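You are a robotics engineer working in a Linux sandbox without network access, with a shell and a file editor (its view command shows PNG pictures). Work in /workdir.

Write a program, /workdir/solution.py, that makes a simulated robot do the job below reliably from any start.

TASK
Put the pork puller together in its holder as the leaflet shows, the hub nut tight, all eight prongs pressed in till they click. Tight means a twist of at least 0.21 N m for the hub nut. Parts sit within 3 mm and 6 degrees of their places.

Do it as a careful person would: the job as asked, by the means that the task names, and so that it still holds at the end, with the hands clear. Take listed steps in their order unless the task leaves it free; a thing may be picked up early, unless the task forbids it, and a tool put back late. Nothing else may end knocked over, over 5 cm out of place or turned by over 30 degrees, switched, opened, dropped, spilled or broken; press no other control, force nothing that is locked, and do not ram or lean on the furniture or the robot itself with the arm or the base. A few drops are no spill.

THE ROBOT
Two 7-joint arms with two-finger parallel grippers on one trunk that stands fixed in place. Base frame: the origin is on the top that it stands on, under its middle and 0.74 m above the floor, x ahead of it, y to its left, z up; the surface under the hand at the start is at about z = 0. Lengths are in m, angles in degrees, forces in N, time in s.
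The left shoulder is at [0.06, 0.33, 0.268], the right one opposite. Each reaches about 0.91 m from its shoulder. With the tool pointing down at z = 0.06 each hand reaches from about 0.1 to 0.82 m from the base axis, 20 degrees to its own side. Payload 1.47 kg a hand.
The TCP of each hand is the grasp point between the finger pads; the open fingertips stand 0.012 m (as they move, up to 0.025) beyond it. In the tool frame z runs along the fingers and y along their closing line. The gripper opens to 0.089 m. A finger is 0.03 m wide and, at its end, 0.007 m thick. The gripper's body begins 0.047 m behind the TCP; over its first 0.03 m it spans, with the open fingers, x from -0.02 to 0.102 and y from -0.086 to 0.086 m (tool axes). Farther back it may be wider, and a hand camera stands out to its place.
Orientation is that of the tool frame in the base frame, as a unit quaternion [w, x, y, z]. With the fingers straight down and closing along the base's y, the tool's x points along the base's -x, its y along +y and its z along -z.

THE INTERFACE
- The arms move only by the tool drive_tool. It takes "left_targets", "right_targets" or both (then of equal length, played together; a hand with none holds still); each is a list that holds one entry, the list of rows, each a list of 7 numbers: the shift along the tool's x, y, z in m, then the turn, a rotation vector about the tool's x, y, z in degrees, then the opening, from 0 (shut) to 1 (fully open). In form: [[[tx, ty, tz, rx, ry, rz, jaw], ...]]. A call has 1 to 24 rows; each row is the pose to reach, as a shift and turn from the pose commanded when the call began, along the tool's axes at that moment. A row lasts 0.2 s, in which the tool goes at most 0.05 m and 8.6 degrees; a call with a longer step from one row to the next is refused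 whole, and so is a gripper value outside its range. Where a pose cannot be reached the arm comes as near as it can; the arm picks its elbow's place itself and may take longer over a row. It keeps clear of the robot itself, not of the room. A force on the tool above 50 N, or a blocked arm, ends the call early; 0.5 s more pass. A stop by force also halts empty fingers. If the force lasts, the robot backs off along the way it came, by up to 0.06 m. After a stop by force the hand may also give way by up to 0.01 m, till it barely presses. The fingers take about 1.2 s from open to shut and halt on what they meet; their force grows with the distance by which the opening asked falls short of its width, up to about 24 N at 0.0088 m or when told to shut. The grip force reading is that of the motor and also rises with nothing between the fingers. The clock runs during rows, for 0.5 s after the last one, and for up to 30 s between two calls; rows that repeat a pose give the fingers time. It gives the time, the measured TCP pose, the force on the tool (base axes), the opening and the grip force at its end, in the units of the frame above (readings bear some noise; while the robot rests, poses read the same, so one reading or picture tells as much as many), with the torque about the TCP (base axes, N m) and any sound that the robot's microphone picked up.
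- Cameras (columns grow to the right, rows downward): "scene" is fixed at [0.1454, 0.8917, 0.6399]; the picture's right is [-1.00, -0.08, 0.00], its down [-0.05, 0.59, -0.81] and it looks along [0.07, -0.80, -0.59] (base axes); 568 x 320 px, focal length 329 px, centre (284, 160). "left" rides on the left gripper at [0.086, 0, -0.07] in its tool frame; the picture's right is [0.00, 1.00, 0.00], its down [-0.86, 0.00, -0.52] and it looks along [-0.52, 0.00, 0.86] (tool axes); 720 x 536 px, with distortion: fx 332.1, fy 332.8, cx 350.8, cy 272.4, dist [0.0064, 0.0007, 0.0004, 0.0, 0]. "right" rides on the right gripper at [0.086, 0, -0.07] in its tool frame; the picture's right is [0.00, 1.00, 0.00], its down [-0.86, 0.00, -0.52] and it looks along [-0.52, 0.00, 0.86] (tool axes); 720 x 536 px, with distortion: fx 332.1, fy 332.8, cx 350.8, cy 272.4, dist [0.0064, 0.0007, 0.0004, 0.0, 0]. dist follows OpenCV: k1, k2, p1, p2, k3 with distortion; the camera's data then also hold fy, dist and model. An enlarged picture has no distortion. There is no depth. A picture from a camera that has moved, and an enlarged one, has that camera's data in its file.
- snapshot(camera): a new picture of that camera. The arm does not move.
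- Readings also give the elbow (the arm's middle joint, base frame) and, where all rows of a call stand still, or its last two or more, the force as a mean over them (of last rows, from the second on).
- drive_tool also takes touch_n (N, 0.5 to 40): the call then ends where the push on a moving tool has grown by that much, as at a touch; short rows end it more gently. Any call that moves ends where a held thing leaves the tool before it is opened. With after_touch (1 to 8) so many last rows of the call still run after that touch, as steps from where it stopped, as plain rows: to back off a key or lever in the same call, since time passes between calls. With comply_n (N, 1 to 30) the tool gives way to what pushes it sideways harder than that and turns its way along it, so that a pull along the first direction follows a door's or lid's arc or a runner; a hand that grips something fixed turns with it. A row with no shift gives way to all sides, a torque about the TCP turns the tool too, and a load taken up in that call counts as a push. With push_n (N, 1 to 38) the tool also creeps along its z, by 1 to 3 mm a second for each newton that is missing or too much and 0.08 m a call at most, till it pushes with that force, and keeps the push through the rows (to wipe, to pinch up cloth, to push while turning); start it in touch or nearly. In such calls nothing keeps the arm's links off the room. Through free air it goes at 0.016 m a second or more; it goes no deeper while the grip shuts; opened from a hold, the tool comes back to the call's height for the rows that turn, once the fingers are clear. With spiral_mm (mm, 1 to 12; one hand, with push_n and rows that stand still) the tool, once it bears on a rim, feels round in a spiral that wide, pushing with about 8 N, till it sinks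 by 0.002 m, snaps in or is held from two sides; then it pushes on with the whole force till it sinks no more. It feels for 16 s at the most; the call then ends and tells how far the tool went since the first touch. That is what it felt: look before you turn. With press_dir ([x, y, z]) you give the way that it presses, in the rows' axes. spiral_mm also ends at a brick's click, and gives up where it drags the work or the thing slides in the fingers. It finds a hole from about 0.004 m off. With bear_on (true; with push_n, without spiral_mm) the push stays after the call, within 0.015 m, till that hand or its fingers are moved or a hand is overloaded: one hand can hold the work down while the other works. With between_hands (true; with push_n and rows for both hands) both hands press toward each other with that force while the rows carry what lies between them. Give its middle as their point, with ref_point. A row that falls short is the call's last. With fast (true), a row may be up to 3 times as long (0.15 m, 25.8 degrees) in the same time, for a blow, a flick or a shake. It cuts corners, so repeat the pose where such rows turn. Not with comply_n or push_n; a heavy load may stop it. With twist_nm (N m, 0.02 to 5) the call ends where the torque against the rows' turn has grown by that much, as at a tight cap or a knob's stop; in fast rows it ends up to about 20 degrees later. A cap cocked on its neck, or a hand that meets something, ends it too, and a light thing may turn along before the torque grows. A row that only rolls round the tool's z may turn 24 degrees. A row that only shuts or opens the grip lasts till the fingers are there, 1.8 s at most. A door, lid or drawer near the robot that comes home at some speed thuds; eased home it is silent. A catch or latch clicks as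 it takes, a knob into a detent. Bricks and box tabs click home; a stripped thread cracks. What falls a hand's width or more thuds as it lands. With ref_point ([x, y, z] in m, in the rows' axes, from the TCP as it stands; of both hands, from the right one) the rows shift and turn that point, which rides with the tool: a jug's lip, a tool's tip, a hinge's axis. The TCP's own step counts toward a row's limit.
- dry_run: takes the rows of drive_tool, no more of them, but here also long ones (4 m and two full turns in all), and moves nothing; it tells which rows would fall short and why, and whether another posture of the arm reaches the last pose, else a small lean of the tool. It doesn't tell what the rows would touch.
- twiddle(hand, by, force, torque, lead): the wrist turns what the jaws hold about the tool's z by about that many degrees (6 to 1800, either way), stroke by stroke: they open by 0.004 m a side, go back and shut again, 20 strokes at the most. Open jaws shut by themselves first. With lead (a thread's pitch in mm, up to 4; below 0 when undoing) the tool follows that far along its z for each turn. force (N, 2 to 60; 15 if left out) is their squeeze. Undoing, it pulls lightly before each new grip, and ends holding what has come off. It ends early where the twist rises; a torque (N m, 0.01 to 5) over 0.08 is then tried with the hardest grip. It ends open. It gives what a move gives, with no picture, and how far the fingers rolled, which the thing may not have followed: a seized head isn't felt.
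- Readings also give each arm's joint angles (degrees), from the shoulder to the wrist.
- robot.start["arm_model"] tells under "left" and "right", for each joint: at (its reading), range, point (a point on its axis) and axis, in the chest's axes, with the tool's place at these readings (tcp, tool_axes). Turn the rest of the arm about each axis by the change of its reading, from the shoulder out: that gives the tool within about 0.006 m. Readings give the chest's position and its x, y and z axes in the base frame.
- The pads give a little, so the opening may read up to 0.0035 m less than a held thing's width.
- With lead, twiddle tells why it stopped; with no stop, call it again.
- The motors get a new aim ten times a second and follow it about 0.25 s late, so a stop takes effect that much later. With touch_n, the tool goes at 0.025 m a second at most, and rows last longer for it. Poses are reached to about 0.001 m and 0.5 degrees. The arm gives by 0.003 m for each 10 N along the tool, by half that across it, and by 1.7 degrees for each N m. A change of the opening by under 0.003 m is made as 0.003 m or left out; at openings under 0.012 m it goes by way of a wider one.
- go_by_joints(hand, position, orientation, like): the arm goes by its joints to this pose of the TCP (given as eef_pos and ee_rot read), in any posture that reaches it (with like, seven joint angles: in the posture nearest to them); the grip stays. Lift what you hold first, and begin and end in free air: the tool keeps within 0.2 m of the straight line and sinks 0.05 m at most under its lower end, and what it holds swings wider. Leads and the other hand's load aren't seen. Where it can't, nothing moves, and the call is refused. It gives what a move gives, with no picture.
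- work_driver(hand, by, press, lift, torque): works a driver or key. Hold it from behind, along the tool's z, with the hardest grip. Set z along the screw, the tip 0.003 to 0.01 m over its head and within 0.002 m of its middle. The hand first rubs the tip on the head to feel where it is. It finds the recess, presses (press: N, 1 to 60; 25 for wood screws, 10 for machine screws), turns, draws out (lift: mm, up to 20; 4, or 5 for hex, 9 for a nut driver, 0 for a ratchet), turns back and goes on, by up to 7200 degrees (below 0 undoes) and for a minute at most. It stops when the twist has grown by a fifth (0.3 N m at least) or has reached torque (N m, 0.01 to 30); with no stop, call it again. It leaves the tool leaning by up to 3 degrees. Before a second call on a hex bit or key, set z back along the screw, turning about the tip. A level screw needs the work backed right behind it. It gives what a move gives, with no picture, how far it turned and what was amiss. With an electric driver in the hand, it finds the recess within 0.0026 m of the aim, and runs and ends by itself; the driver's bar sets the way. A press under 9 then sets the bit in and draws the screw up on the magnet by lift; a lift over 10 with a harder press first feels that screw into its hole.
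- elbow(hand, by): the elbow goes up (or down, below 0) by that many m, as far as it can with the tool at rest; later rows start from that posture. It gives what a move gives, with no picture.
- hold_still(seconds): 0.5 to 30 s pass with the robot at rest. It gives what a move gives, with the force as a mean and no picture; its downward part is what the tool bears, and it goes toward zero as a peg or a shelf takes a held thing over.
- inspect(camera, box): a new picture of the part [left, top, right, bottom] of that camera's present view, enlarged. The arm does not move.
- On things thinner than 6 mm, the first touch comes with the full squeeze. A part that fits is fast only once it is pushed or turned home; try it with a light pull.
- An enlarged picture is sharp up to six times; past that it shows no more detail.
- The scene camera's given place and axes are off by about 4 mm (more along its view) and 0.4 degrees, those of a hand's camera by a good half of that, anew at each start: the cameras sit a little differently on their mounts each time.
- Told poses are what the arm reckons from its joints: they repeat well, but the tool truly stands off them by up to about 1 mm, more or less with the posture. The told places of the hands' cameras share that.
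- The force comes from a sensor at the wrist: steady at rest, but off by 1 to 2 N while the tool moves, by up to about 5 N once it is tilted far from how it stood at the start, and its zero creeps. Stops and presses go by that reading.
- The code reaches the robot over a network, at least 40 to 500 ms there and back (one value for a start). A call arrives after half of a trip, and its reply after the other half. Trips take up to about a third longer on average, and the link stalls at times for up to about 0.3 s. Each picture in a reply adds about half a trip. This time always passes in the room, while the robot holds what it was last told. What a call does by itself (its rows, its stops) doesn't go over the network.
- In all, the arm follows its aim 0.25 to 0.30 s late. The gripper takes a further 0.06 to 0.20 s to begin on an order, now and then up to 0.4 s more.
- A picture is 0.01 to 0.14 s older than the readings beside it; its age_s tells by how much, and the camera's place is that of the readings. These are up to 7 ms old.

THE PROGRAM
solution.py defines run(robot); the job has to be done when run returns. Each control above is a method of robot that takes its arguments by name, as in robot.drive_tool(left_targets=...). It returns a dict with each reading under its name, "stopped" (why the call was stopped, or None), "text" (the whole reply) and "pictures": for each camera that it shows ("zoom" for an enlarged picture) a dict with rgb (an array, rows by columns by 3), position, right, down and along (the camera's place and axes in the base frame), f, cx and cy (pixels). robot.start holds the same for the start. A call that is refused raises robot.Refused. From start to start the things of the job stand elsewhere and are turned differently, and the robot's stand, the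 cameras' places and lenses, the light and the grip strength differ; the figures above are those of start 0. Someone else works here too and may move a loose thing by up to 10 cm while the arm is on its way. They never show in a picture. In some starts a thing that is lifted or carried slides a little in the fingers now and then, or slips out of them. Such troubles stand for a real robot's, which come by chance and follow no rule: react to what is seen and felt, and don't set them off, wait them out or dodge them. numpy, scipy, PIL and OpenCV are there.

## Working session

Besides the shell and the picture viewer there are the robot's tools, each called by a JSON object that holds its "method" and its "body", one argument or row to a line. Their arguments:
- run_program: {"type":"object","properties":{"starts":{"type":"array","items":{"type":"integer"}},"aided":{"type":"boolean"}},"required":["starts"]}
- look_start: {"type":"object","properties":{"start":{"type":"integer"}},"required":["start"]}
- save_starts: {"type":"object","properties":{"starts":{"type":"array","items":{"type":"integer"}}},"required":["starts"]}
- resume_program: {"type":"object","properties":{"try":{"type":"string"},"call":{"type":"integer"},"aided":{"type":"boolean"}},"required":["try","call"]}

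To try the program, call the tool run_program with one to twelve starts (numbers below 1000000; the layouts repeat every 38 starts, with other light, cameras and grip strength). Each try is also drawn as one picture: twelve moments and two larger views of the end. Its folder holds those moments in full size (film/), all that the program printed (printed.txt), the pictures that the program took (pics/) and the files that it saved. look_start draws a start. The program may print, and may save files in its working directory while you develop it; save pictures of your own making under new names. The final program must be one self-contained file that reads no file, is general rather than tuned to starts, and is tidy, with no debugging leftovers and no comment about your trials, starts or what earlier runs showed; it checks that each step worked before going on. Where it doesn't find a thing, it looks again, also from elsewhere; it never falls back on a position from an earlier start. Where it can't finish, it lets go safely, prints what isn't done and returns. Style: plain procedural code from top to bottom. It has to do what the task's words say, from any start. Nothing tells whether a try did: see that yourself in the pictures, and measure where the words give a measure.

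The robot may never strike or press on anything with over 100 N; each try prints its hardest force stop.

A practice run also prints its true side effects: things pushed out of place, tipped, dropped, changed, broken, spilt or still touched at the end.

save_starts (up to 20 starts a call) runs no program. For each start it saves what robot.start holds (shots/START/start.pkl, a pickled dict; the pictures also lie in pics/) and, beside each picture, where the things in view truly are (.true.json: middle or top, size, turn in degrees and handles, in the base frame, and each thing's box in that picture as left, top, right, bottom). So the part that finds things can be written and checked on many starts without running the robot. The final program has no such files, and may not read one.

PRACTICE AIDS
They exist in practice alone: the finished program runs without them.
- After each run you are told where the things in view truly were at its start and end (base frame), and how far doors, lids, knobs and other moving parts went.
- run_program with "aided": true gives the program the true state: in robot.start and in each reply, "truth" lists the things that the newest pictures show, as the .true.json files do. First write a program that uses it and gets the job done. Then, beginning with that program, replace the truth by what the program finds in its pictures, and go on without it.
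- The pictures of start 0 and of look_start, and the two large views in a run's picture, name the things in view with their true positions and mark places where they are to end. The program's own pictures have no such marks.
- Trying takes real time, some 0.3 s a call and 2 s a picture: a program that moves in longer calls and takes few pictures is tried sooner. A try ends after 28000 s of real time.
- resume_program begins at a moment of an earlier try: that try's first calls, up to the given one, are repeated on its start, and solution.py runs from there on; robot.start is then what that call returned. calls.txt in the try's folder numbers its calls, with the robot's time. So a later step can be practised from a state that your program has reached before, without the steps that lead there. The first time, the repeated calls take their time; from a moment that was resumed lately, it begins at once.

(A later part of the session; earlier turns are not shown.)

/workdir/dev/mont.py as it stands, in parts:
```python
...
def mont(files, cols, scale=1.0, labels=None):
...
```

```bash
cd /workdir; cat src/f_task.py
```

```text
# ---------------------------------------------------------------- looking around

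THINGS = ['leaflet', 'holder', 'rack', 'guard', 'disc', 'sleeve', 'nut']
FAR_MERIT = 0.28
NEAR_MERIT = 0.36


def bodies(without=()):
    return [(SHAPES[name], pose) for name, pose in job.poses.items() if name not in without]


def loaded_rack():
    return SHAPES['rack'] + [solid for name in job.racked for solid in set_at(SHAPES[name], RACK_PLACES[name])]


def set_rack(pose):
    job.poses['rack'] = pose
    job.poses.update({name: chain(pose, standing(*np.array(RACK_PLACES[name]) * MM)) for name in job.racked})


def survey(bearings):
    views = []
    for hand in BASES:
        use(hand)
        set_fingers(hand, FULL_OPENING)
        for bearing in bearings:
            travel(hand, lookout(hand, bearing))
            views.append(wide_view(hand))
    return views


def find_things(needed):
    """Looks the table over, again from other places if need be, and notes where the loose things are."""
    views = []
    for bearings in ((50, 8, -35), (70, 30, -14, -60)):
        views += survey(bearings)
        for name in [name for name in THINGS if name not in job.poses]:
            found = candidates(name, loaded_rack() if name == 'rack' else SHAPES[name], views, bodies())
            log(f'find {name} ' + ' '.join(f'{show(p)} q{q:.2f}' for p, q in found[:2]))  #D
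            if found and found[0][1] > FAR_MERIT:
                job.poses[name] = found[0][0]
                if name == 'rack':
                    set_rack(found[0][0])
        if all(name in job.poses for name in THINGS + needed):
            break
    missing = [name for name in needed if name not in job.poses]
    if missing:
        raise Setback('not found: ' + ', '.join(missing))


def calibrate(hand):
    """Finds how the camera truly sits on the hand, from views of the holder with the wrist turned."""
    use(hand)
    holder, things, points = job.poses['holder'], obstacles(hand), hand_skin(FULL_OPENING)
    bearing, radius = arm_terms(hand, holder)[:2]
    views, marks, pixels = [], [], []
    for share, height in ((0, 0.22), (0.1, 0.11), (0.5, 0.11), (0.9, 0.11), (1, 0.22)):
        poses = [arm_pose(hand, [bearing, min(radius, 0.57), z, 0, 0, roll])
                 for z in (height, height + 0.05) for roll in range(-120, 121, 10)]
        poses = [pose for pose in poses if spare_room(hand, pose, points, things).min() > 0.008]
        poses = [pose for pose in poses if pose[0][2] == poses[0][0][2]]
        poses = [poses[k] for k in np.argsort(abs(np.linspace(0, 1, len(poses)) - share))]
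        pose = next((pose for pose in poses if in_reach(hand, pose)), None)
        if pose is None:
            continue
        travel(hand, pose)
        view = close_view(hand, holder[0], 0.085)
        seen, merit = fit([view], SHAPES['holder'], holder, [10, 10, 4, 0.5, 0.5, 3], [12, 12, 0, 0, 0, 2],
                          others=bodies(['holder']))
        if merit > 0.4:
            views.append(view)
            marks.append(to_local(seen, visible_edges(view, SHAPES['holder'], seen)[0]))
            pixels.append(project(view, to_base(seen, marks[-1])))
    if len(views) < 3:
        raise Setback(f'the {hand} camera did not get a good look at the holder')

    def solved(values):
        return (values[:3], turn(values[3:6])), shifted(holder, [*values[6:8], 0, 0, 0, values[8]], (holder[0], np.eye(3)))

    def misfit(values):
        error, place = solved(values * spread)
        moved = [SimpleNamespace(**{**vars(view), 'pose': chain(view.pose, error)}) for view in views]
        misses = [project(view, to_base(place, mark)) - seen for view, mark, seen in zip(moved, marks, pixels)]
        return np.r_[np.vstack(misses).ravel() * 0.1, values]

    spread = np.array([2.5 * MM] * 3 + [0.3] * 3 + [10 * MM, 10 * MM, 3])
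    result = least_squares(misfit, np.zeros(9))
    job.mount_error[hand], place = solved(result.x * spread)
    log(f'calibrate {hand} {(result.x * spread)[:3] / MM} {(result.x * spread)[3:6]} {show(place)} rms {10 * np.std(result.fun[:-9]):.2f}')  #D
    if job.calibrated:
        job.offset[hand] = holder[0] - place[0]
        job.aim[hand] = job.aim[hand][0] + job.offset[hand], job.aim[hand][1]
    else:
        job.poses['holder'] = place
    job.calibrated.append(hand)


# ---------------------------------------------------------------- choosing a grip

def grip_rule(low, width, approach, release, entry, spins=range(0, 360, 15)):
    """In mm: the fingers' lowest corner over the part's foot, the part's width, the openings to come and
    to let go with, and how deep the part goes in; then the directions from which it may be gripped."""
    return SimpleNamespace(low=low * MM, width=width * MM, approach=approach * MM, release=release * MM,
                           entry=entry * MM, spins=spins)


GRIPS = {'shaft': grip_rule(96, 12, 44, 36, 35.5), 'guard': grip_rule(10, 32, 62, 52, 98),
         'sleeve': grip_rule(14, 24, 52, 42, 76), 'disc': grip_rule(11, 28, 37, 37, 40, range(45, 360, 90)),
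         'nut': grip_rule(4, 28, 56, 42, 9.5),
         **{name: grip_rule(20 if 'short' in name else 30, 12, 32, 22, 10) for name in PRONGS}}
SEATS = {'shaft': 16 * MM, 'guard': 74 * MM, 'sleeve': 96 * MM, 'disc': 132 * MM, 'nut': 162.5 * MM}
STEPS = [*SEATS, *PRONGS]
NUT_DOWN = 156 * MM


def seat_of(name):
    """The pose that the part takes when it is put in its place."""
    if name in PRONGS:
        kind, _, number = name.split()
        return chain(job.poses['disc'], standing(*np.array([*SOCKETS[kind][int(number) - 1], 6]) * MM))
    base = job.poses['holder'][0] if name == 'shaft' else to_base(job.poses['shaft'], UP * height_of('shaft'))
    return standing(*base[:2], SEATS[name], yaw_of(job.poses['holder']))


def set_disc(pose):
    job.poses['disc'] = pose
    job.poses.update({name: seat_of(name) for name in PRONGS if name in job.placed})


def tool_on(name, spin, lean):
    """The tool's pose in the part's frame when it grips from that direction, leaning by so much."""
    axes = turn(UP * spin) @ turn([0, lean, 0]) * [1, -1, -1]
    pads = GRIPS[name].low + 10 * MM * np.cos(np.radians(lean)) + 16 * MM * abs(np.sin(np.radians(lean)))
    return UP * pads - axes[:, 2] * (fingertip(GRIPS[name].width) - 10 * MM), axes


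def awkwardness(hand, pose, lifts, points, things):
    """How tight things are for the tool at the pose and above it; endless where it doesn't fit."""
    room = np.inf
    for lift in lifts:
        room = np.minimum(room, spare_room(hand, raised(pose, lift), points, things))
        if room.min() < 0:
            return np.inf
    return 10 * (np.maximum(1 - room / 0.025, 0) ** 2).sum() + (arm_terms(hand, pose)[5] / 90) ** 2


def grip_plans(name, seat):
    """Hands, leans, and spins about the part at its pick-up and at the seat; those with most room first."""
    rule, here = GRIPS[name], job.poses[name]
    period = 90 if name in ('shaft', 'disc') else 15
    coming, leaving, plans = hand_skin(rule.approach), hand_skin(rule.release), []
    for lean in (0, 10, 20, 30, -12, -45):
        for hand in BASES:
            around_part = obstacles(hand, [name])
            around_seat = obstacles(hand, [name] + ([] if name in PRONGS else list(SEATS)))
            picks = {spin: awkwardness(hand, chain(here, tool_on(name, spin, lean)), (0, 0.03, 0.07), coming, around_part)
                     for spin in rule.spins}
            if min(picks.values()) == np.inf:
                continue
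            puts = {spin: awkwardness(hand, chain(seat, tool_on(name, spin, lean)), (0, rule.entry + 0.03), leaving,
                                      around_seat) for spin in rule.spins}
            reach = length(here[0] - BASES[hand]) ** 2 + length(seat[0] - BASES[hand]) ** 2
            cost = abs(lean) / 3 + 5 * reach + 10 * job.mishaps.count((name, hand))
            plans += [(picks[a] + puts[b] + cost, hand, lean, a, b)
                      for a in picks for b in puts if (a - b) % period == 0]
    log(f'plans {name} {min(plans, default=0)}')  #D
    return [plan[1:] for plan in sorted(plans) if plan[0] < np.inf]


def choose_grip(name, seat):
    """The best plan in which the robot itself finds both ends in reach."""
    answers = {}
    for hand, lean, pick_spin, put_spin in grip_plans(name, seat):
        use(hand)
        for end, spin, pose in (('pick', pick_spin, job.poses[name]), ('put', put_spin, seat)):
            if (hand, lean, end, spin) not in answers:
                answers[hand, lean, end, spin] = in_reach(hand, chain(pose, tool_on(name, spin, lean)))
            if not answers[hand, lean, end, spin]:
                break
        else:
            log(f'plan {hand} {lean} {pick_spin} {put_spin} after {len(answers)}')  #D
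            return hand, lean, pick_spin, put_spin
    raise Setback(f'no way to reach the {name}')


# ---------------------------------------------------------------- taking a part

def lose(name):
    """Forgets where a thing was, and gives up the attempt."""
    for lost in [name, *job.racked] if name == 'rack' else [name]:
        job.poses.pop(lost, None)
    if name in job.racked:
        job.racked.remove(name)
    raise Setback(f'the {name} is not where it was')


def spot_part(hand, name, search):
    """Measures the part where it is thought to stand, with the rack if it stands in that."""
    pose = job.poses[name]
    ends = to_base(pose, [0 * UP, height_of(name) * UP])
    if name in job.racked:
        view = close_view(hand, ends, 0.03 + search * MM)
        ranges = [search, search, 0, 0, 0, search / 4]
        rack, merit = fit([view], loaded_rack(), job.poses['rack'], ranges, ranges, (pose[0], np.eye(3)),
                          bodies(['rack', *job.racked]))
        if merit < FAR_MERIT:
            lose('rack')
        set_rack(rack)
        _, merit = fit([view], SHAPES[name], job.poses[name], [0.3, 0.3, 0.3, 0.3, 0.3, 0], others=bodies([name]))
    else:
        view = close_view(hand, ends, radius_of(name) + (search + 4) * MM)
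        spin = search / 2 * (name == 'disc')
        job.poses[name], merit = fit([view], SHAPES[name], pose, [search, search, 0.5, 0, 0, spin],
                                     [search, search, 0, 0, 0, spin], others=bodies([name]))
    if merit < NEAR_MERIT:
        lose(name)


def take(name, hand, lean, spin):
    """Grips the part and lifts it clear of where it stood."""
    rule, on_part = GRIPS[name], tool_on(name, spin, lean)
    tallest = max(height_of(other) for other in (job.racked if name in job.racked else [name]))
    above = max(tallest + 0.012, 0.05) - rule.low
    set_fingers(hand, rule.approach)
    travel(hand, raised(chain(job.poses[name], on_part), above))
    spot_part(hand, name, 12)
    goal = chain(job.poses[name], on_part)
    trim(hand, raised(goal, above), job.poses[name][0] + UP * above)
    if not drive(hand, [goal], touch_n=4):
        raise Setback(f'the fingers did not get down to the {name}')
    spot_part(hand, name, 3)
    goal = chain(job.poses[name], on_part)
    if length(goal[0] - measured(hand)[0]) > 0.8 * MM:
        trim(hand, goal, job.poses[name][0])
    set_fingers(hand, 0)
    width = opening_of(hand)
    if abs(width - rule.width) > 3.5 * MM:
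        raise Setback(f'the fingers did not close on the {name}')
    job.held, job.grip = name, chain(inverse(measured(hand)), job.poses[name])
    job.origin = job.poses.pop(name), name in job.racked
    job.racked = [other for other in job.racked if other != name]
    job.grip[0][1] = 0
    log_truth('gripped', hand, name)  #D
    drive(hand, [raised(job.aim[hand], 0.045 if name == 'shaft' else 0.03)])
    if opening_of(hand) < width - 1.5 * MM:
        set_back(hand)
        raise Setback(f'the {name} slid through the fingers')


def set_back(hand):
    """Lowers the held part, which is over the place that it came from, till it stands, and lets go."""
    drive(hand, [chain(job.origin[0], inverse(job.grip))], touch_n=3)
    opening = GRIPS[job.held].release
    note_release()
    set_fingers(hand, opening)


def put_back(hand):
    travel(hand, raised(chain(job.origin[0], inverse(job.grip)), 0.05))
    set_back(hand)
    drive(hand, [raised(job.aim[hand], 0.05)])


def hemmed_in(name):
    """Tells whether no hand could get at the part any more once those before it are on the holder."""
    real = dict(job.poses)
    try:
        for earlier in STEPS[:STEPS.index(name)]:
            job.poses[earlier] = seat_of(earlier)
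        choose_grip(name, seat_of(name))
        return False
    except Setback:
        return True
    finally:
        job.poses = real


def free_spot(name):
    """A place on the table near the part, with room all round."""
    spots = np.array([(x, y, 0.02) for x in np.arange(0.18, 0.46, 0.02) for y in np.arange(-0.6, 0.61, 0.02)])
    gaps = [distance(shape, to_local(pose, spots)) for shape, pose in bodies([name])]
    gaps += [length(spots - place) - 0.12 for place in (*BASES.values(), job.poses['holder'][0])]
    merit = np.minimum(np.min(gaps, axis=0) - radius_of(name), 0.1) - 0.1 * length(spots - job.poses[name][0])
    return standing(*spots[merit.argmax()][:2])


def make_room():
    """Moves those parts aside that the growing stack would hem in."""
    if job.held:
        put_back(job.hand)
    for name in ('sleeve', 'disc', 'nut'):
        if name in job.poses and hemmed_in(name):
            spot = free_spot(name)
            hand, lean, pick_spin, put_spin = choose_grip(name, chain(spot, standing(0, 0, 0, yaw_of(job.poses[name]))))
            take(name, hand, lean, pick_spin)
            job.origin = chain(spot, standing(0, 0, 0, yaw_of(job.origin[0]) + put_spin - pick_spin)), False
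            put_back(hand)


# ---------------------------------------------------------------- putting a part in

def spot_held(hand, view, slides):
    """Measures how the held part now sits in the fingers; also tries it slid down by about so many mm."""
    name, tool = job.held, measured(hand)
    part, twist = chain(tool, job.grip), 3 * (name == 'disc')
    across, along = tool[1][:, 1], part[1][:, 2]
    pads = to_base(tool, UP * 0.012), np.c_[np.cross(across, along), across, along]
    pose, merit = fit([view], SHAPES[name], part, [1.2, 0.8, 1.2, 0.5, 1, twist], [2, 1.5, 2, 0, 2, twist], pads, bodies())
    for slide in slides:
        slid, slid_merit = fit([view], SHAPES[name], raised(part, -slide * MM), [0.4, 0.8, 3, 0.5, 2, twist],
                               [0, 1.5, 8, 0, 8, twist], pads, bodies())
        if slid_merit > merit + 0.08:
            pose, merit = slid, slid_merit
    log_slide(part, pose, pads, merit)  #D
    if merit > FAR_MERIT:
        job.grip = chain(inverse(tool), pose)


def held_view(hand, points=()):
    name, part = job.held, chain(measured(hand), job.grip)
    return close_view(hand, [part[0], to_base(part, UP * height_of(name)), *points], max(radius_of(name) + 2 * MM, 0.025))


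def spot_seat(hand, view, name):
    """Measures the holder, the shaft's tip or the disc anew, whichever is to take the part."""
    base = 'holder' if name == 'shaft' else 'disc' if name in PRONGS else 'shaft'
    others = bodies([base]) + [(SHAPES[name], chain(measured(hand), job.grip))]
    frame = (seat_of(name)[0] + UP * GRIPS[name].entry, np.eye(3))
    spread = [1.5, 1.5, 0.7, 0, 0, 0.2] if base == 'holder' else [1.5, 1.5, 0.7, 0.3, 0.3, 1.5 * (base == 'disc')]
    pose, merit = fit([view], SHAPES[base], job.poses[base], spread, [3, 3, 0, 0, 0, 0], frame, others)
    if base != 'disc':
        if merit > NEAR_MERIT:
            job.poses[base] = pose
        return
    if merit < NEAR_MERIT:
        pose, merit = max((fit([view], SHAPES[base], chain(job.poses[base], standing(0, 0, 0, yaw)), [2, 2, 0.7, 0, 0, 5],
                               [3, 3, 0, 0, 0, 6], others=others) for yaw in range(-40, 41, 10)), key=lambda entry: entry[1])
    if merit < NEAR_MERIT:
        raise Setback(f'the socket for the {name} cannot be made out')
    set_disc(pose)


def push(hand, force, shifts=np.zeros((5, 3)), **options):
    """Pushes straight down with the force while the tool goes through the shifts."""
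    axes = job.aim[hand][1]
    rows = [[*np.round(shift @ axes, 6).tolist(), 0, 0, 0, job.jaw[hand]] for shift in shifts]
    note_reply(job.robot.drive_tool(**{hand + '_targets': [rows]}, push_n=force, press_dir=(-UP @ axes).tolist(), **options))
    log(f'   push {force} {show(measured(hand))} F{job.reading[hand + "_ft_force"]} {job.heard}')  #D
    job.aim[hand] = measured(hand)
    check_hold(hand)


def feel_for_hole(hand):
    """Feels round under a light push; tells whether the held part is then in a hole."""
    push(hand, 6, spiral_mm=3)
    return clicked() or 'two sides' in (job.reading['stopped'] or '')


def clicked():
    return any('snap' in sound or 'click' in sound for sound in job.heard)


def press_home(hand, forces):
    """Presses on a prong, harder and harder and rocking it a little, till it clicks; then eases off.

    Under load the arm bends away from its base, so it is led toward the base by as much.
    """
    inward = (BASES[hand] - job.aim[hand][0]) * [1, 1, 0]
    lead = 0.17 * MM * np.outer([0.25, 0.5, 0.75, 1, 1], inward / length(inward))
    loops = [(*around(1.2 * MM * (1 + k // 8), 45 * k), 0) for k in range(16)] + [(0, 0, 0)] * 2
    last = 0
    for force in forces:
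        if not clicked():
            push(hand, force, lead * (force - last))
            last = force
        if not clicked():
            push(hand, force, np.array(loops))
    push(hand, 1, -lead * last)


def set_upright(name, hand):
    """Leads a clicked prong back to its place over the holder, since the shaft tilts and turns in its play."""
    holder, disc = job.poses['holder'], job.poses['disc']
    askew = wrap(yaw_of(disc) - yaw_of(holder), 90)
    set_disc(standing(*holder[0][:2], disc[0][2], yaw_of(disc) - askew * (abs(askew) < 5)))
    shift = (seat_of(name)[0] - chain(measured(hand), job.grip)[0]) * [1, 1, 0]
    log(f'   upright {shift / MM}')  #D
    if length(shift) < 5 * MM:
        drive(hand, [(job.aim[hand][0] + shift, job.aim[hand][1])])


def put(name, hand, spin):
    """Carries the held part to its place, sets it in turned by the spin, and lets go.

    The guard slides the last bit by itself, as the hand would meet the shaft's tip.
    """
    rule = GRIPS[name]
    short = 24 * MM if name == 'guard' else 0

    def tool_at(height):
        return chain(chain(seat_of(name), standing(0, 0, height, spin)), inverse(job.grip))

    def is_in():
        depth = rule.entry - to_local(seat_of(name), chain(measured(hand), job.grip)[0])[2]
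        log(f'   depth {depth / MM:.1f} of {rule.entry / MM:.1f}')  #D
        return depth > max(rule.entry - short - 6 * MM, 5 * MM)

    spot_held(hand, held_view(hand, [chain(measured(hand), job.grip)[0] - 0.03 * UP]), (6, 20, 34))
    travel(hand, tool_at(rule.entry + 0.03))
    for _ in range(3):
        mouth = seat_of(name)[0] + UP * rule.entry
        view = held_view(hand, [mouth])
        spot_held(hand, view, (6, 20))
        if name not in ('guard', 'disc'):
            spot_seat(hand, view, name)
        log_truth('above', hand, name)  #D
        trim(hand, tool_at(rule.entry + 4 * MM), mouth)
        drive(hand, [tool_at(short or -2 * MM)], touch_n=4)
        if not is_in():
            feel_for_hole(hand)
        if is_in() and name in PRONGS:
            press_home(hand, [15])
        if is_in() and (name not in PRONGS or clicked() or feel_for_hole(hand)):
            break
        drive(hand, [tool_at(rule.entry + 0.03)])
    else:
        raise Setback(f'the {name} does not go in')
    if job.reading[hand + '_ft_force'][2] > 4:
        push(hand, 1)
    if name in PRONGS and clicked():
        set_upright(name, hand)
    job.held, job.poses[name] = None, chain(seat_of(name), standing(0, 0, 0, spin))
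    set_fingers(hand, rule.release)
    drive(hand, [raised(job.aim[hand], max(height_of(name), 0 if name in PRONGS else rule.entry - short) - rule.low + 0.012)])


def measure_seated(name, hand, heights=(0,)):
    """Measures a placed part, trying it so many mm higher; returns its pose, or None if it isn't there."""
    pose = job.poses[name]
    ends = to_base(pose, [0 * UP, (height_of(name) + max(heights) * MM) * UP])
    view = close_view(hand, ends, max(radius_of(name) + 2 * MM, 0.03))
    spin = 3 * (name == 'disc')
    seen, merit = max((fit([view], SHAPES[name], raised(pose, height * MM), [0.5, 0.5, 3, 0.5, 0.5, spin],
                           [0, 0, 8, 0, 0, spin], others=bodies([name])) for height in heights), key=lambda entry: entry[1])
    log_truth('placed', hand, name)  #D
    return seen if merit > NEAR_MERIT else None


def check_seat(name, hand):
    """Makes sure that the part is down on its seat; if it hangs above that, it is to be taken again."""
    seen = measure_seated(name, hand, (0, 14, 28))
    if seen is None:
        lose(name)
    if seen[0][2] > SEATS[name] + 3 * MM:
        job.poses[name] = seen
        raise Setback(f'the {name} has not gone down to its seat')
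    if name == 'disc':
        job.poses[name] = standing(*job.poses[name][0], yaw_of(seen))


# ---------------------------------------------------------------- making it fast

def onto_nut(hand):
    """Brings the open fingers round the nut, upright and with the wrist in the middle of its range."""
    def tool_at(height):
        return arm_pose(hand, [*arm_terms(hand, raised(chain(job.poses['nut'], tool_on('nut', 0, 0)), height))[:5], 0])

    set_fingers(hand, GRIPS['nut'].release)
    travel(hand, tool_at(0.025))
    seen = measure_seated('nut', hand)
    if seen is None:
        job.placed.remove('nut')
        lose('nut')
    job.poses['nut'] = standing(*seen[0])
    trim(hand, tool_at(0.025), seen[0] + 0.025 * UP)
    if not drive(hand, [tool_at(0)], touch_n=4):
        raise Setback('the fingers did not get down to the nut')


def off_nut(hand):
    job.aim[hand] = measured(hand)
    set_fingers(hand, GRIPS['nut'].release)
    drive(hand, [raised(job.aim[hand], 0.03)])


def stands_twist(hand):
    """Turns the nut on with the hardest grip, and tells whether it stands a good deal more than is asked."""
    set_fingers(hand, 0)
    rows = [[0, 0, 0, 0, 0, 1.5 * k, 0] for k in range(1, 25)]
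    note_reply(job.robot.drive_tool(**{hand + '_targets': [rows]}, twist_nm=0.26))
    return 'torque grew' in (job.reading['stopped'] or '')


def tighten(hand):
    """Runs the nut down and tightens it. Where it binds before it is down, it is backed off and started again."""
    stopped = False
    for _ in range(9):
        onto_nut(hand)
        down = job.poses['nut'][0][2] < NUT_DOWN + 2 * MM
        if stopped and down and stands_twist(hand):
            off_nut(hand)
            return
        if stopped and not down:
            note_reply(job.robot.twiddle(hand=hand, by=-200, force=24, lead=-1.25))
            stopped = False
        else:
            note_reply(job.robot.twiddle(hand=hand, by=1800, force=15, torque=0.3, lead=1.25))
            stopped = bool(job.reading['stopped'])
        log('   twiddle ' + job.reading['text'].split('fingers rolled')[-1].replace('\n', ' ') + show(measured(hand)))  #D
        off_nut(hand)
    raise Setback('the nut does not get tight')


def press_tip(name, hand):
    """Presses a prong that stands in its socket home with the shut fingertips."""
    top = to_base(job.poses[name], UP * height_of(name))
    goal = top + 0.025 * UP, arm_pose(hand, arm_terms(hand, measured(hand)) * [1, 1, 1, 0, 0, 1])[1]
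    travel(hand, raised(goal, 0.015))
    set_fingers(hand, 0)
    trim(hand, raised(goal, 0.008), top + 0.008 * UP)
    if drive(hand, [raised(goal, -0.004)], touch_n=3):
        job.placed.remove(name)
        lose(name)
    press_home(hand, [18, 26, 34])
    drive(hand, [raised(job.aim[hand], 0.02)])
    if not clicked():
        raise Setback(f'the {name} did not click')


# ---------------------------------------------------------------- the job

def fit_part(name):
    """Does what is left to do for the part."""
    if name not in job.placed:
        if not job.held:
            if name not in job.poses:
                find_things(['rack' if name in job.racked else name])
            hand, lean, pick_spin, put_spin = choose_grip(name, seat_of(name))
            job.spin, job.heard = put_spin - pick_spin, []
            take(name, hand, lean, pick_spin)
        put(name, job.hand, job.spin)
        if name not in PRONGS:
            check_seat(name, job.hand)
        job.placed.append(name)
    if name == 'nut':
        tighten(job.hand)
    if name in PRONGS and not clicked():
        press_tip(name, job.hand)


def get_ready():
    for hand in BASES:
        drive(hand, [raised(job.aim[hand], 0.38 - job.aim[hand][0][2])])
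    for hand in BASES:
        reset_arm(hand)
    find_things(['leaflet', 'holder', 'rack'])
    for hand in ('right', 'left'):
        if hand not in job.calibrated:
            calibrate(hand)


def back_off():
    """Lets go of anything but the part that is being carried, and lifts the hand."""
    hand = job.hand
    if not job.held and job.jaw[hand] == 0:
        set_fingers(hand, opening_of(hand) + 0.012)
    job.aim[hand] = measured(hand)
    drive(hand, [raised(job.aim[hand], np.clip(0.37 - job.aim[hand][0][2], 0, 0.06))])


def persist(tries, action, *arguments):
    """Does the action, afresh after each setback; tells whether it came through."""
    for attempt in range(tries):
        try:
            if attempt:
                back_off()
            action(*arguments)
            return True
        except (Setback, job.robot.Refused) as trouble:
            print(f'Setback: {trouble}')
            log(f'SETBACK {trouble}')  #D
    return False


def leave():
    """Puts back what may still be held, and takes both hands clear."""
    if job.held:
        put_back(job.hand)
    back_off()
    for hand in sorted(BASES, key=lambda hand: hand != job.hand):
        park(hand)


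def begin(robot):
    job.robot, job.reading, job.heard, job.mishaps = robot, robot.start, [], []
    job.poses, job.racked, job.calibrated, job.placed, job.done = {}, list(RACK_PLACES), [], [], []
    job.held, job.step, job.hand = None, None, 'left'
    job.offset = {hand: np.zeros(3) for hand in BASES}
    job.mount_error = {hand: standing(0, 0) for hand in BASES}
    job.jaw = {hand: 1 for hand in BASES}
    job.aim = {hand: measured(hand) for hand in BASES}
    job.camera = {}
    for hand in BASES:
        picture = robot.start['pictures'][hand]
        job.camera[hand] = (chain(inverse(measured(hand)), told_camera(picture)), picture['f'],
                            (picture['cx'], picture['cy']), np.array(picture['rgb'].shape[1::-1]))


def run(robot):
    begin(robot)
    if persist(3, get_ready) and persist(4, make_room):
        for job.step in STEPS:
            if job.step in job.done: continue  #D
            if not persist(7, fit_part, job.step):
                break
            job.done.append(job.step)
    if not persist(3, leave):
        print('Not done: taking the hands clear')
    undone = [name for name in STEPS if name not in job.done]
    print('Not done: ' + ', '.join(undone) if undone else 'The pork puller is together: nut tight, eight prongs clicked in.')
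```

```bash
cd /workdir; cat dev/hooks.py dev/lost.py dev/lib.py dev/build.sh dev/res.sh dev/lg.sh dev/showfit.py; cat /tmp/t1.py; ls runs | tail -40; nproc
```

```text
# ==== development only
import pickle, time, os
np.set_printoptions(precision=2, suppress=True, linewidth=170)
DBG = SimpleNamespace(n=0, f=open('log.txt', 'w'), truth=[], pics=0, calls=0, dumps=0, resume=None)
TNAME = dict(shaft='drive shaft', guard='splash guard', sleeve='spacer sleeve', disc='prong disc', nut='hub nut')
def log(s):
    DBG.f.write(f"[{job.reading['time_s']:.0f}] {s}\n"); DBG.f.flush()
def show(p): return f"({p[0][0]*1e3:.1f} {p[0][1]*1e3:.1f} {p[0][2]*1e3:.1f} y{yaw_of(p):.1f} t{tilt_of(p):.1f})"
def log_reply(r):
    for l in r['text'].split('\n'):
        if l.startswith(('heard', 'stopped')) and 'as much as was asked' not in l: log('   ! ' + l[:200])
def log_drive(hand, aim, error, twist, n, options):
    r = job.reading
    log(f"      . {hand[0]} n{n} {show(measured(hand))} err {error*1e3} {twist} F{np.array(r[hand+'_ft_force'])} o{opening_of(hand)*1e3:.1f} J{np.array(r[hand+'_joint angles']).astype(int)} {'STOP' if r['stopped'] else ''}")
def log_slide(old, new, frame, merit):
    d = (to_base(new, to_local(old, frame[0])) - frame[0]) @ frame[1]
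    log(f"   slide {d*1e3} {turn_of(new[1] @ old[1].T) @ frame[1]} q{merit:.2f}")
def log_truth(tag, hand, name):
    mine = chain(measured(hand), job.grip) if job.held else job.poses[name]
    c = to_base(mine, UP * height_of(name) / 2)
    T = [t for t in DBG.truth if t['name'] == TNAME.get(name, name[:-2])]
    if T:
        t = min(T, key=lambda t: length(c - t['centre']))
        log(f"   truth {tag} {name}: mine-true {(c - t['centre'])*1e3} yaw {yaw_of(mine):.1f}/{t['yaw']} tilt {tilt_of(mine):.1f}/{t['tilt']}")
_make_view, _fit, _run = make_view, fit, run
def make_view(hand, picture):
    v = _make_view(hand, picture); DBG.pics += 1; v.index = DBG.pics
    cv2.imwrite(f'view{v.index:03d}.png', v.rgb[..., ::-1])
    pickle.dump({k: getattr(v, k) for k in ('pose', 'focal', 'bulge', 'centre', 'screens')}, open(f'view{v.index:03d}.pkl', 'wb'))
    return v
def fit(views, shape, pose, spread, search=None, frame=None, others=()):
    p, q = _fit(views, shape, pose, spread, search, frame, others)
    if not hasattr(views[0], 'masks'):
        name = next((k for k, s in SHAPES.items() if s is shape), 'rack+'); DBG.n += 1
        log(f"   fit#{DBG.n} v{views[0].index} {name} {show(p)} moved {(p[0]-pose[0])*1e3} q{q:.2f}")
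        pickle.dump(dict(view=views[0].index, name=name, args=(shape, pose, spread, search, frame, others), result=(p, q)), open(f'fit{DBG.n:03d}.pkl', 'wb'))
    return p, q
class Spy:
    def __init__(s, r): s.r = r; s.start = r.start; s.Refused = r.Refused
    def __getattr__(s, k):
        def call(**kw):
            DBG.calls += 1
            out = getattr(s.r, k)(**kw)
            if k in ('inspect', 'snapshot') and out.get('truth'):
                t = out['truth']; DBG.truth = t['things'] if isinstance(t, dict) else t
            return out
        return call
def dump(tag):
    DBG.dumps += 1
    state = {k: v for k, v in vars(job).items() if k not in ('robot', 'reading')}
    state['reading'] = {k: v for k, v in job.reading.items() if k not in ('pictures', 'truth')}
    pickle.dump((DBG.calls, state), open(f'state{DBG.dumps:02d}.pkl', 'wb'))
    log(f'=== {tag} state{DBG.dumps:02d} call {DBG.calls}')
_fit_part, _begin = fit_part, begin
def fit_part(name):
    dump(name); _fit_part(name)
def begin(robot):
    if DBG.resume is None: return _begin(robot)
    import base64
    DBG.calls, state = pickle.loads(base64.b64decode(DBG.resume))
    vars(job).update(state); job.robot = robot
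_get_ready = get_ready
def get_ready():
    if DBG.resume is None: _get_ready()
_make_room = make_room
def make_room():
    if DBG.resume is None: _make_room()
def run(robot):
    t = time.time()
    try: _run(Spy(robot))
    finally: log(f'end real {time.time()-t:.0f}s cpu {time.process_time():.0f}s')
exec(open('/workdir/dev/showfit.py').read().split("if __name__")[0])
for f in ('e_move','f_task'): exec(open(f'/workdir/src/{f}.py').read())
def log(s): print(s)
def show(p): return f"({p[0][0]*1e3:.1f} {p[0][1]*1e3:.1f} {p[0][2]*1e3:.1f} y{yaw_of(p):.1f} t{tilt_of(p):.1f})"
def case(run,state,first,count=6):
    d=glob.glob(f'/workdir/runs/{run}*')[0]; vars(job).update(pickle.load(open(f'{d}/state{state:02d}.pkl','rb'))[1])
    V=[loadview(d,i) for i in range(first,first+count)]
    for v in V: v.masks=colour_masks(v)
    return V
import sys,glob,pickle,json,time; sys.path.insert(0,'/workdir/dev')
from mont import mont
for f in ('a_head','b_shapes','c_fit','d_find'): exec(open(f'/workdir/src/{f}.py').read())
np.set_printoptions(precision=2,suppress=True,linewidth=170)
K={'left':np.r_[np.array([-1.6752,-0.6678,-1.3551])/1e3,[-0.2842,-0.146,0.0722]],'right':np.r_[np.array([-0.1986,-2.7372,0.0194])/1e3,[-0.1459,-0.141,-0.0315]]}
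def L(run,i):
    c=pickle.load(open(glob.glob(f'/workdir/runs/{run}*/v{i:03d}.pkl')[0],'rb'))
    A=np.array([c['right'],c['down'],c['along']]).T; U,_,V=np.linalg.svd(A); k=K[c['hand']]
    v=SimpleNamespace(rgb=c['rgb'],pose=chain((np.array(c['position']),U@V),(k[:3],turn(k[3:]))),focal=np.array([c['f']]*2),centre=np.array([c['cx'],c['cy']])-0.5,bulge=0,screens=[],tcp=(c['tcp'],c['R']))
    return prepare(v)
def overlay(v,bodies,gain=1):
    im=np.clip(v.rgb[...,::-1].astype(float)*gain,0,255).astype(np.uint8).copy()
    for shape,pose in bodies:
        P,n=visible_edges(v,shape,pose,[b for b in bodies if b[0] is not shape])
        if not len(P): continue
        px=project(v,P); o,c=edge_offsets(v,px,n,2)
        for (a,b),oo,cc in zip(px,o,c): cv2.circle(im,(int(a*16),int(b*16)),16,(0,255,0) if cc>0.4 and abs(oo)<1.2 else (255,0,255),-1,cv2.LINE_AA,4)
    return im
def fitdims(views,make,g0,gs,poses,ps,reaches=(14,10,7,5,4,3,2,2)):
    "make(g)->shape; poses per group of views"
    g0=np.array(g0,float); ng=len(g0); units=np.array([MM]*3+[1]*3)
    spread=np.r_[gs,np.tile(np.array(ps)*units,len(poses))]; x=np.zeros(len(spread))
    def place(x,i): return shifted(poses[i],x[ng+6*i:ng+6*i+6],(poses[i][0],np.eye(3)))
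    for reach in reaches:
        H=np.eye(len(x)); b=-x/np.maximum(spread,1e-12); rows=[];offs=[];cl=[]
        for i,grp in enumerate(views):
            for v in grp:
                P,n=visible_edges(v,make(g0+x[:ng]),place(x,i)); px=project(v,P); o,c=edge_offsets(v,px,n,reach)
                J=[]
                from scipy.spatial import cKDTree
                for k in range(len(x)):
                    y=x.copy(); y[k]+=spread[k]*1e-3
                    if k<ng:
                        eye=to_local(place(x,i),v.pose[0]); sp=min(4*MM,max(MM,7*length(place(x,i)[0]-v.pose[0])/v.focal[0]))
                        E=to_base(place(y,i),shape_edges(make(g0+y[:ng]),eye,sp)[:,:3]); d,j=cKDTree(E).query(P); Q=np.where((d<2e-5)[:,None],E[j],P)
                    else: Q=to_base(place(y,i),to_local(place(x,i),P))
                    J.append(((project(v,Q)-px)*n).sum(1)*1e3)
                rows.append(np.array(J).T);offs.append(o);cl.append(c)
        J=np.vstack(rows);o=np.hstack(offs);c=np.hstack(cl);st=np.zeros(len(x))
        for _ in range(8):
            w=0.2*c/(1+((o-J@st)/(0.3*reach))**2); st=np.linalg.solve((J.T*w)@J+H,(J.T*w)@o+b)
        x=x+st*spread
    print('dims',g0+x[:ng],'q',np.mean(c*(abs(o-J@st)<1.2)))
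    out=[place(x,i) for i in range(len(poses))]
    for p in out: print('  pose',p[0]*1e3,round(yaw_of(p),2),round(tilt_of(p),2))
    return g0+x[:ng],out
def snap(png):
    c=json.load(open(png[:-4]+'.json')); rgb=cv2.imread(png)[...,::-1].copy()
    A=np.array([c['right'],c['down'],c['along']]).T; U,_,V=np.linalg.svd(A)
    pose=(np.array(c['position']),U@V)
    v=SimpleNamespace(rgb=rgb,pose=pose,focal=np.array([c['f'],c.get('fy',c['f'])]),centre=np.array([c['cx'],c['cy']])-0.5,bulge=c.get('dist',[0])[0],screens=[],name=png)
    v.hand='left' if 'left' in png else 'right'
    v.tcp=chain(pose,inverse((np.array([0.0853,0,-0.0699]),np.array([[0,1,0],[-0.856,0,-0.517],[-0.517,0,0.856]]).T)))
    return prepare(v)
def truth(start):
    T={}
    for cam in ('scene','left','right'):
        for t in json.load(open(f'/workdir/shots/{start%38}/pics/000_{cam}.true.json'))['things']: T.setdefault(t['name'],t)
    return T
def survey(d):
    V=[snap(f) for f in sorted(glob.glob(d+'/pics/0*.png')) if '000_' not in f][:4]
    for v in V: v.screens=[(finger_shape(0.0888),v.tcp)]; v.masks=colour_masks(v)
    return V
NAMES=dict(guard='splash guard',sleeve='spacer sleeve',disc='prong disc',nut='hub nut',rack='drying rack',leaflet='leaflet')
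def showmap(l):
    im=np.zeros(l['green'].shape+(3,))
    for k,c in dict(green=(0,120,0),red=(0,0,255),yellow=(0,255,255),grey=(200,200,200)).items(): im+=l[k][...,None]*c
    return np.clip(im,0,255).astype(np.uint8)[::-1,::-1]
cd /workdir
if [ "$1" = final ]; then cat src/*.py | grep -v '#D$' > solution.py; else cat src/*.py dev/hooks.py > solution.py; fi
python3 -c "import ast;ast.parse(open('solution.py').read())"
# sh dev/res.sh RUNPREFIX STATENO [extra.py]
cd /workdir; sh dev/build.sh
python3 - "$@" <<'PY'
import sys,glob,pickle,base64
f=glob.glob(f'runs/{sys.argv[1]}*/state{int(sys.argv[2]):02d}.pkl')[0]; b=open(f,'rb').read()
open('solution.py','a').write(f"\nDBG.resume = {base64.b64encode(b)!r}\n"+(open(sys.argv[3]).read() if len(sys.argv)>3 else ''))
print(f,'call',pickle.loads(b)[0])
PY
# sh dev/lg.sh RUNPREFIX [all]
for d in /workdir/runs/$1*; do echo "## $d"; if [ "$2" = all ]; then cat $d/log.txt; else grep -v "^\[[0-9]*\]       \. " $d/log.txt | grep -v "\] travel"; fi | sed 's/np.float64//g' | cut -c1-190; done
exec(open('/workdir/dev/lib.py').read())
def loadview(d,i):
    c=pickle.load(open(f'{d}/view{i:03d}.pkl','rb')); return prepare(SimpleNamespace(rgb=cv2.imread(f'{d}/view{i:03d}.png')[...,::-1].copy(),**c))
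def loadfit(run,n):
    d=glob.glob(f'/workdir/runs/{run}*')[0]; f=pickle.load(open(f'{d}/fit{n:03d}.pkl','rb')); return loadview(d,f['view']),f
def draw(v,shape,pose,others=(),gain=1.3):
    im=np.clip(v.rgb[...,::-1].astype(float)*gain,0,255).astype(np.uint8).copy()
    P,n=visible_edges(v,shape,pose,others)
    if len(P):
        px=project(v,P); m=edges_met(v,px,n)
        for (a,b),cc in zip(px,m): cv2.circle(im,(int(a*16),int(b*16)),20,(0,255,0) if cc>0.4 else (255,0,255),-1,cv2.LINE_AA,4)
    return im
if __name__=='__main__':
    ims=[]
    for a in sys.argv[1:]:
        run,n=a.split(':'); v,f=loadfit(run,int(n.rstrip('r'))); shape,pose,spread,search,frame,others=f['args']
        ims.append(v.rgb[...,::-1].copy() if n.endswith('r') else draw(v,shape,f['result'][0],others))
        cv2.putText(ims[-1],f"{a} {f['name']} q{f['result'][1]:.2f}",(5,20),0,0.6,(255,255,255),2)
    h,w=ims[0].shape[:2]; ims=[cv2.resize(i,(w,h)) for i in ims]+[np.zeros_like(ims[0])]*(len(ims)%2)
    cv2.imwrite('/workdir/dev/m0.png',np.vstack([np.hstack(ims[k:k+2]) for k in range(0,len(ims),2)]))
exec(open('/workdir/dev/lost.py').read())
for run,state,first,name in (('030_start109',3,21,'shaft'),('027_start36',9,58,'short prong 3'),('030_start81',4,29,'sleeve')):
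    V=case(run,state,first); t=time.time(); print(run,name in job.poses,len(covered_cells(V,job.poses['leaflet'])))
    fallen_poses(name,V,bodies(),job.poses['leaflet']); print(time.time()-t)
017_start0
017_start1
017_start10
017_start21
017_start28
017_start6
018_start6
019_start6
020_start6
021_start6
022_start6
023_start6
024_start0
024_start1
024_start10
024_start17
024_start21
024_start29
024_start36
024_start7
025_start29
026_start21
027_start0
027_start21
027_start29
027_start36
028_start29
029_start29
030_start103
030_start104
030_start105
030_start108
030_start109
030_start112
030_start77
030_start79
030_start80
030_start81
030_start83
030_start88
2
```

View /workdir/start0/pics/000_scene.png

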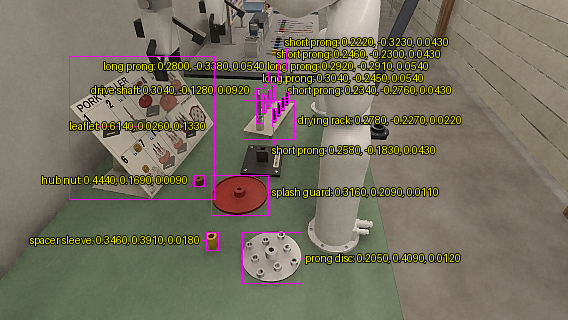

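```bash
cd /workdir; ls runs/030_start109 | head -80; sh dev/lg.sh 030_start109 | head -80; cat dev/mont.py dev/sv.py
```

```text
calls.txt
film
film.png
fit001.pkl
fit002.pkl
fit003.pkl
fit004.pkl
fit005.pkl
fit006.pkl
fit007.pkl
fit008.pkl
fit009.pkl
fit010.pkl
fit011.pkl
fit012.pkl
fit013.pkl
fit014.pkl
fit015.pkl
fit016.pkl
fit017.pkl
fit018.pkl
fit019.pkl
fit020.pkl
log.txt
pics
printed.txt
solution.py
state01.pkl
state02.pkl
state03.pkl
state04.pkl
state05.pkl
state06.pkl
state07.pkl
view001.pkl
view001.png
view002.pkl
view002.png
view003.pkl
view003.png
view004.pkl
view004.png
view005.pkl
view005.png
view006.pkl
view006.png
view007.pkl
view007.png
view008.pkl
view008.png
view009.pkl
view009.png
view010.pkl
view010.png
view011.pkl
view011.png
view012.pkl
view012.png
view013.pkl
view013.png
view014.pkl
view014.png
view015.pkl
view015.png
view016.pkl
view016.png
view017.pkl
view017.png
view018.pkl
view018.png
view019.pkl
view019.png
view020.pkl
view020.png
view021.pkl
view021.png
view022.pkl
view022.png
view023.pkl
view023.png
## /workdir/runs/030_start109
[27] find leaflet (516.6 46.4 0.0 y-95.0 t33.0) q0.90 (779.6 -408.3 0.0 y-90.0 t33.0) q0.66
[27] find holder (271.0 -48.2 0.0 y-0.0 t0.0) q0.76 (271.0 -48.2 0.0 y179.8 t0.0) q0.57
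[27] find rack (247.6 -339.5 0.0 y-71.1 t0.0) q0.53 (259.2 -353.3 0.0 y108.6 t0.0) q0.20
[27] find guard (230.1 149.3 0.0 y0.0 t0.0) q0.44
[27] find disc (393.6 450.9 0.0 y18.3 t0.0) q0.44 (393.7 450.9 0.0 y18.3 t0.0) q0.44
[27] find sleeve (409.6 96.4 0.0 y0.0 t0.0) q0.66 (409.7 96.4 0.0 y0.0 t0.0) q0.65
[27] find nut (236.6 306.7 0.0 y0.0 t0.0) q0.67 (235.5 308.0 0.0 y0.0 t0.0) q0.67
[44]    fit#1 v7 holder (268.0 -52.0 -0.1 y0.1 t0.5) moved [-3.09 -3.73 -0.14] q0.75
[46]    fit#2 v8 holder (269.1 -52.3 1.3 y0.2 t0.3) moved [-1.94 -4.04  1.35] q0.66
[51]    fit#3 v9 holder (271.8 -49.2 2.2 y0.2 t0.2) moved [ 0.72 -0.92  2.23] q0.72
[55]    fit#4 v10 holder (267.8 -47.4 1.8 y0.0 t0.1) moved [-3.22  0.83  1.75] q0.82
[58]    fit#5 v11 holder (267.2 -48.4 1.7 y0.0 t0.1) moved [-3.82 -0.17  1.67] q0.83
[58] calibrate right [-1.85  0.97  2.4 ] [0.03 0.06 0.11] (269.0 -49.9 0.0 y0.0 t0.0) rms 0.61
[77]    fit#6 v12 holder (270.3 -52.9 -1.4 y-0.2 t0.2) moved [ 1.3  -3.01 -1.39] q0.74
[80]    fit#7 v13 holder (268.8 -53.2 -1.0 y-0.2 t0.2) moved [-0.17 -3.24 -1.01] q0.72
[86]    fit#8 v14 holder (271.9 -52.0 -0.6 y-0.3 t0.1) moved [ 2.88 -2.08 -0.63] q0.82
[92]    fit#9 v15 holder (270.6 -49.3 -0.7 y-0.0 t0.2) moved [ 1.65  0.67 -0.67] q0.79
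[95]    fit#10 v16 holder (270.1 -48.5 0.1 y-0.2 t0.3) moved [1.14 1.43 0.11] q0.79
[95] calibrate left [1.03 1.69 0.21] [-0.03  0.06  0.03] (270.1 -51.2 0.0 y-0.2 t0.0) rms 0.71
[95] plans sleeve ((3.4538965037163627), 'left', 0, 330, 300)
[95] plan left 0 330 300 after 2
[95] plans disc ((5.643790618756362), 'left', 0, 45, 315)
[95] plan left 0 45 315 after 2
[95] plans nut ((14.067669646397523), 'left', 20, 345, 300)
[95] plan left 20 345 300 after 2
[95] === shaft state01 call 68
[95] plans shaft ((4.214348504599391), 'right', 10, 120, 30)
[112] plan right 10 120 30 after 2
[118]    fit#11 v17 rack+ (248.7 -337.9 0.0 y-71.1 t0.0) moved [1.11 1.63 0.  ] q0.73
[118]    fit#12 v17 shaft (215.6 -240.9 14.0 y-71.1 t0.1) moved [-0.02 -0.01 -0.05] q0.71
[127]    fit#13 v18 rack+ (248.7 -338.2 0.0 y-71.2 t0.0) moved [ 0.05 -0.27  0.  ] q0.70
[127]    fit#14 v18 shaft (215.7 -241.2 13.9 y-71.2 t0.1) moved [-0.   -0.02 -0.13] q0.62
[129]    truth gripped shaft: mine-true [-0.41  0.92  0.  ] yaw -71.2/-71.0 tilt 0.0/0
[131]    fit#15 v19 shaft (214.9 -241.5 59.2 y-71.1 t0.4) moved [ 0.   -0.55 -0.23] q0.66
[131]    fit#16 v19 shaft (214.8 -241.6 59.3 y-71.1 t0.5) moved [-0.05 -0.6   5.87] q0.66
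[131]    fit#17 v19 shaft (209.8 -247.0 45.1 y-71.0 t3.5) moved [-5.02 -6.05  5.65] q0.37
[131]    fit#18 v19 shaft (210.4 -246.1 32.5 y-71.0 t2.8) moved [-4.46 -5.1   7.11] q0.19
[131]    slide [ 0.44 -0.25 -0.23] [ 0.32  0.01 -0.  ] q0.66
[134]    ! stopped in row 9 (right hand): the held thing left the tool; the commanded pose is now the measured one
[134] SETBACK the shaft slipped out of the fingers
[136] === shaft state02 call 88
[136] plans shaft ((4.216347295740833), 'right', 10, 120, 30)
[136] plan right 10 120 30 after 2
[143]    fit#19 v20 rack+ (248.7 -338.2 0.0 y-71.1 t0.0) moved [-0.1   0.04  0.  ] q0.61
[143]    fit#20 v20 shaft (215.5 -241.1 14.0 y-71.1 t0.1) moved [-0.03  0.07 -0.01] q0.05
[143] SETBACK the shaft is not where it was
[145] === shaft state03 call 94
[200] SETBACK not found: shaft
[202] === shaft state04 call 128
[258] SETBACK not found: shaft
[259] === shaft state05 call 163
[322] SETBACK not found: shaft
[324] === shaft state06 call 198
[380] SETBACK not found: shaft
[381] === shaft state07 call 231
[445] SETBACK not found: shaft
[452] end real 388s cpu 31s
import cv2, numpy as np, sys
def mont(files, cols, scale=1.0, labels=None):
    ims=[cv2.imread(f) if isinstance(f,str) else f for f in files]
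    h=max(i.shape[0] for i in ims); w=max(i.shape[1] for i in ims)
    rows=(len(ims)+cols-1)//cols
    out=np.zeros((rows*h,cols*w,3),np.uint8)
    for k,i in enumerate(ims):
        i=i.copy()
        cv2.putText(i,str(labels[k] if labels else k),(5,25),0,0.8,(0,255,255),2)
        out[k//cols*h:k//cols*h+i.shape[0],k%cols*w:k%cols*w+i.shape[1]]=i
    if scale!=1: out=cv2.resize(out,None,fx=scale,fy=scale,interpolation=cv2.INTER_AREA)
    return out
import sys,glob,pickle; sys.path.insert(0,'dev')
from mont import *
f=sorted(glob.glob(f'runs/{sys.argv[1]}*/v*.pkl'))
V=[pickle.load(open(x,'rb')) for x in f]
idx=eval(sys.argv[2]) if len(sys.argv)>2 else range(len(V))
cols=int(sys.argv[3]) if len(sys.argv)>3 else 5
cv2.imwrite('dev/m0.png',mont([V[i]['rgb'][::-1,::-1,::-1] for i in idx],cols,min(0.9,1900/720/cols),[f"{i} {V[i]['tag']}" for i in idx]))
```

```bash
cd /workdir; python3 - <<'E'
import sys; sys.path.insert(0,'dev')
from mont import *
cv2.imwrite('dev/m0.png',mont([f'runs/030_start109/view{i:03d}.png' for i in range(21,27)],3,0.85))
E
```

```text
(no output)
```

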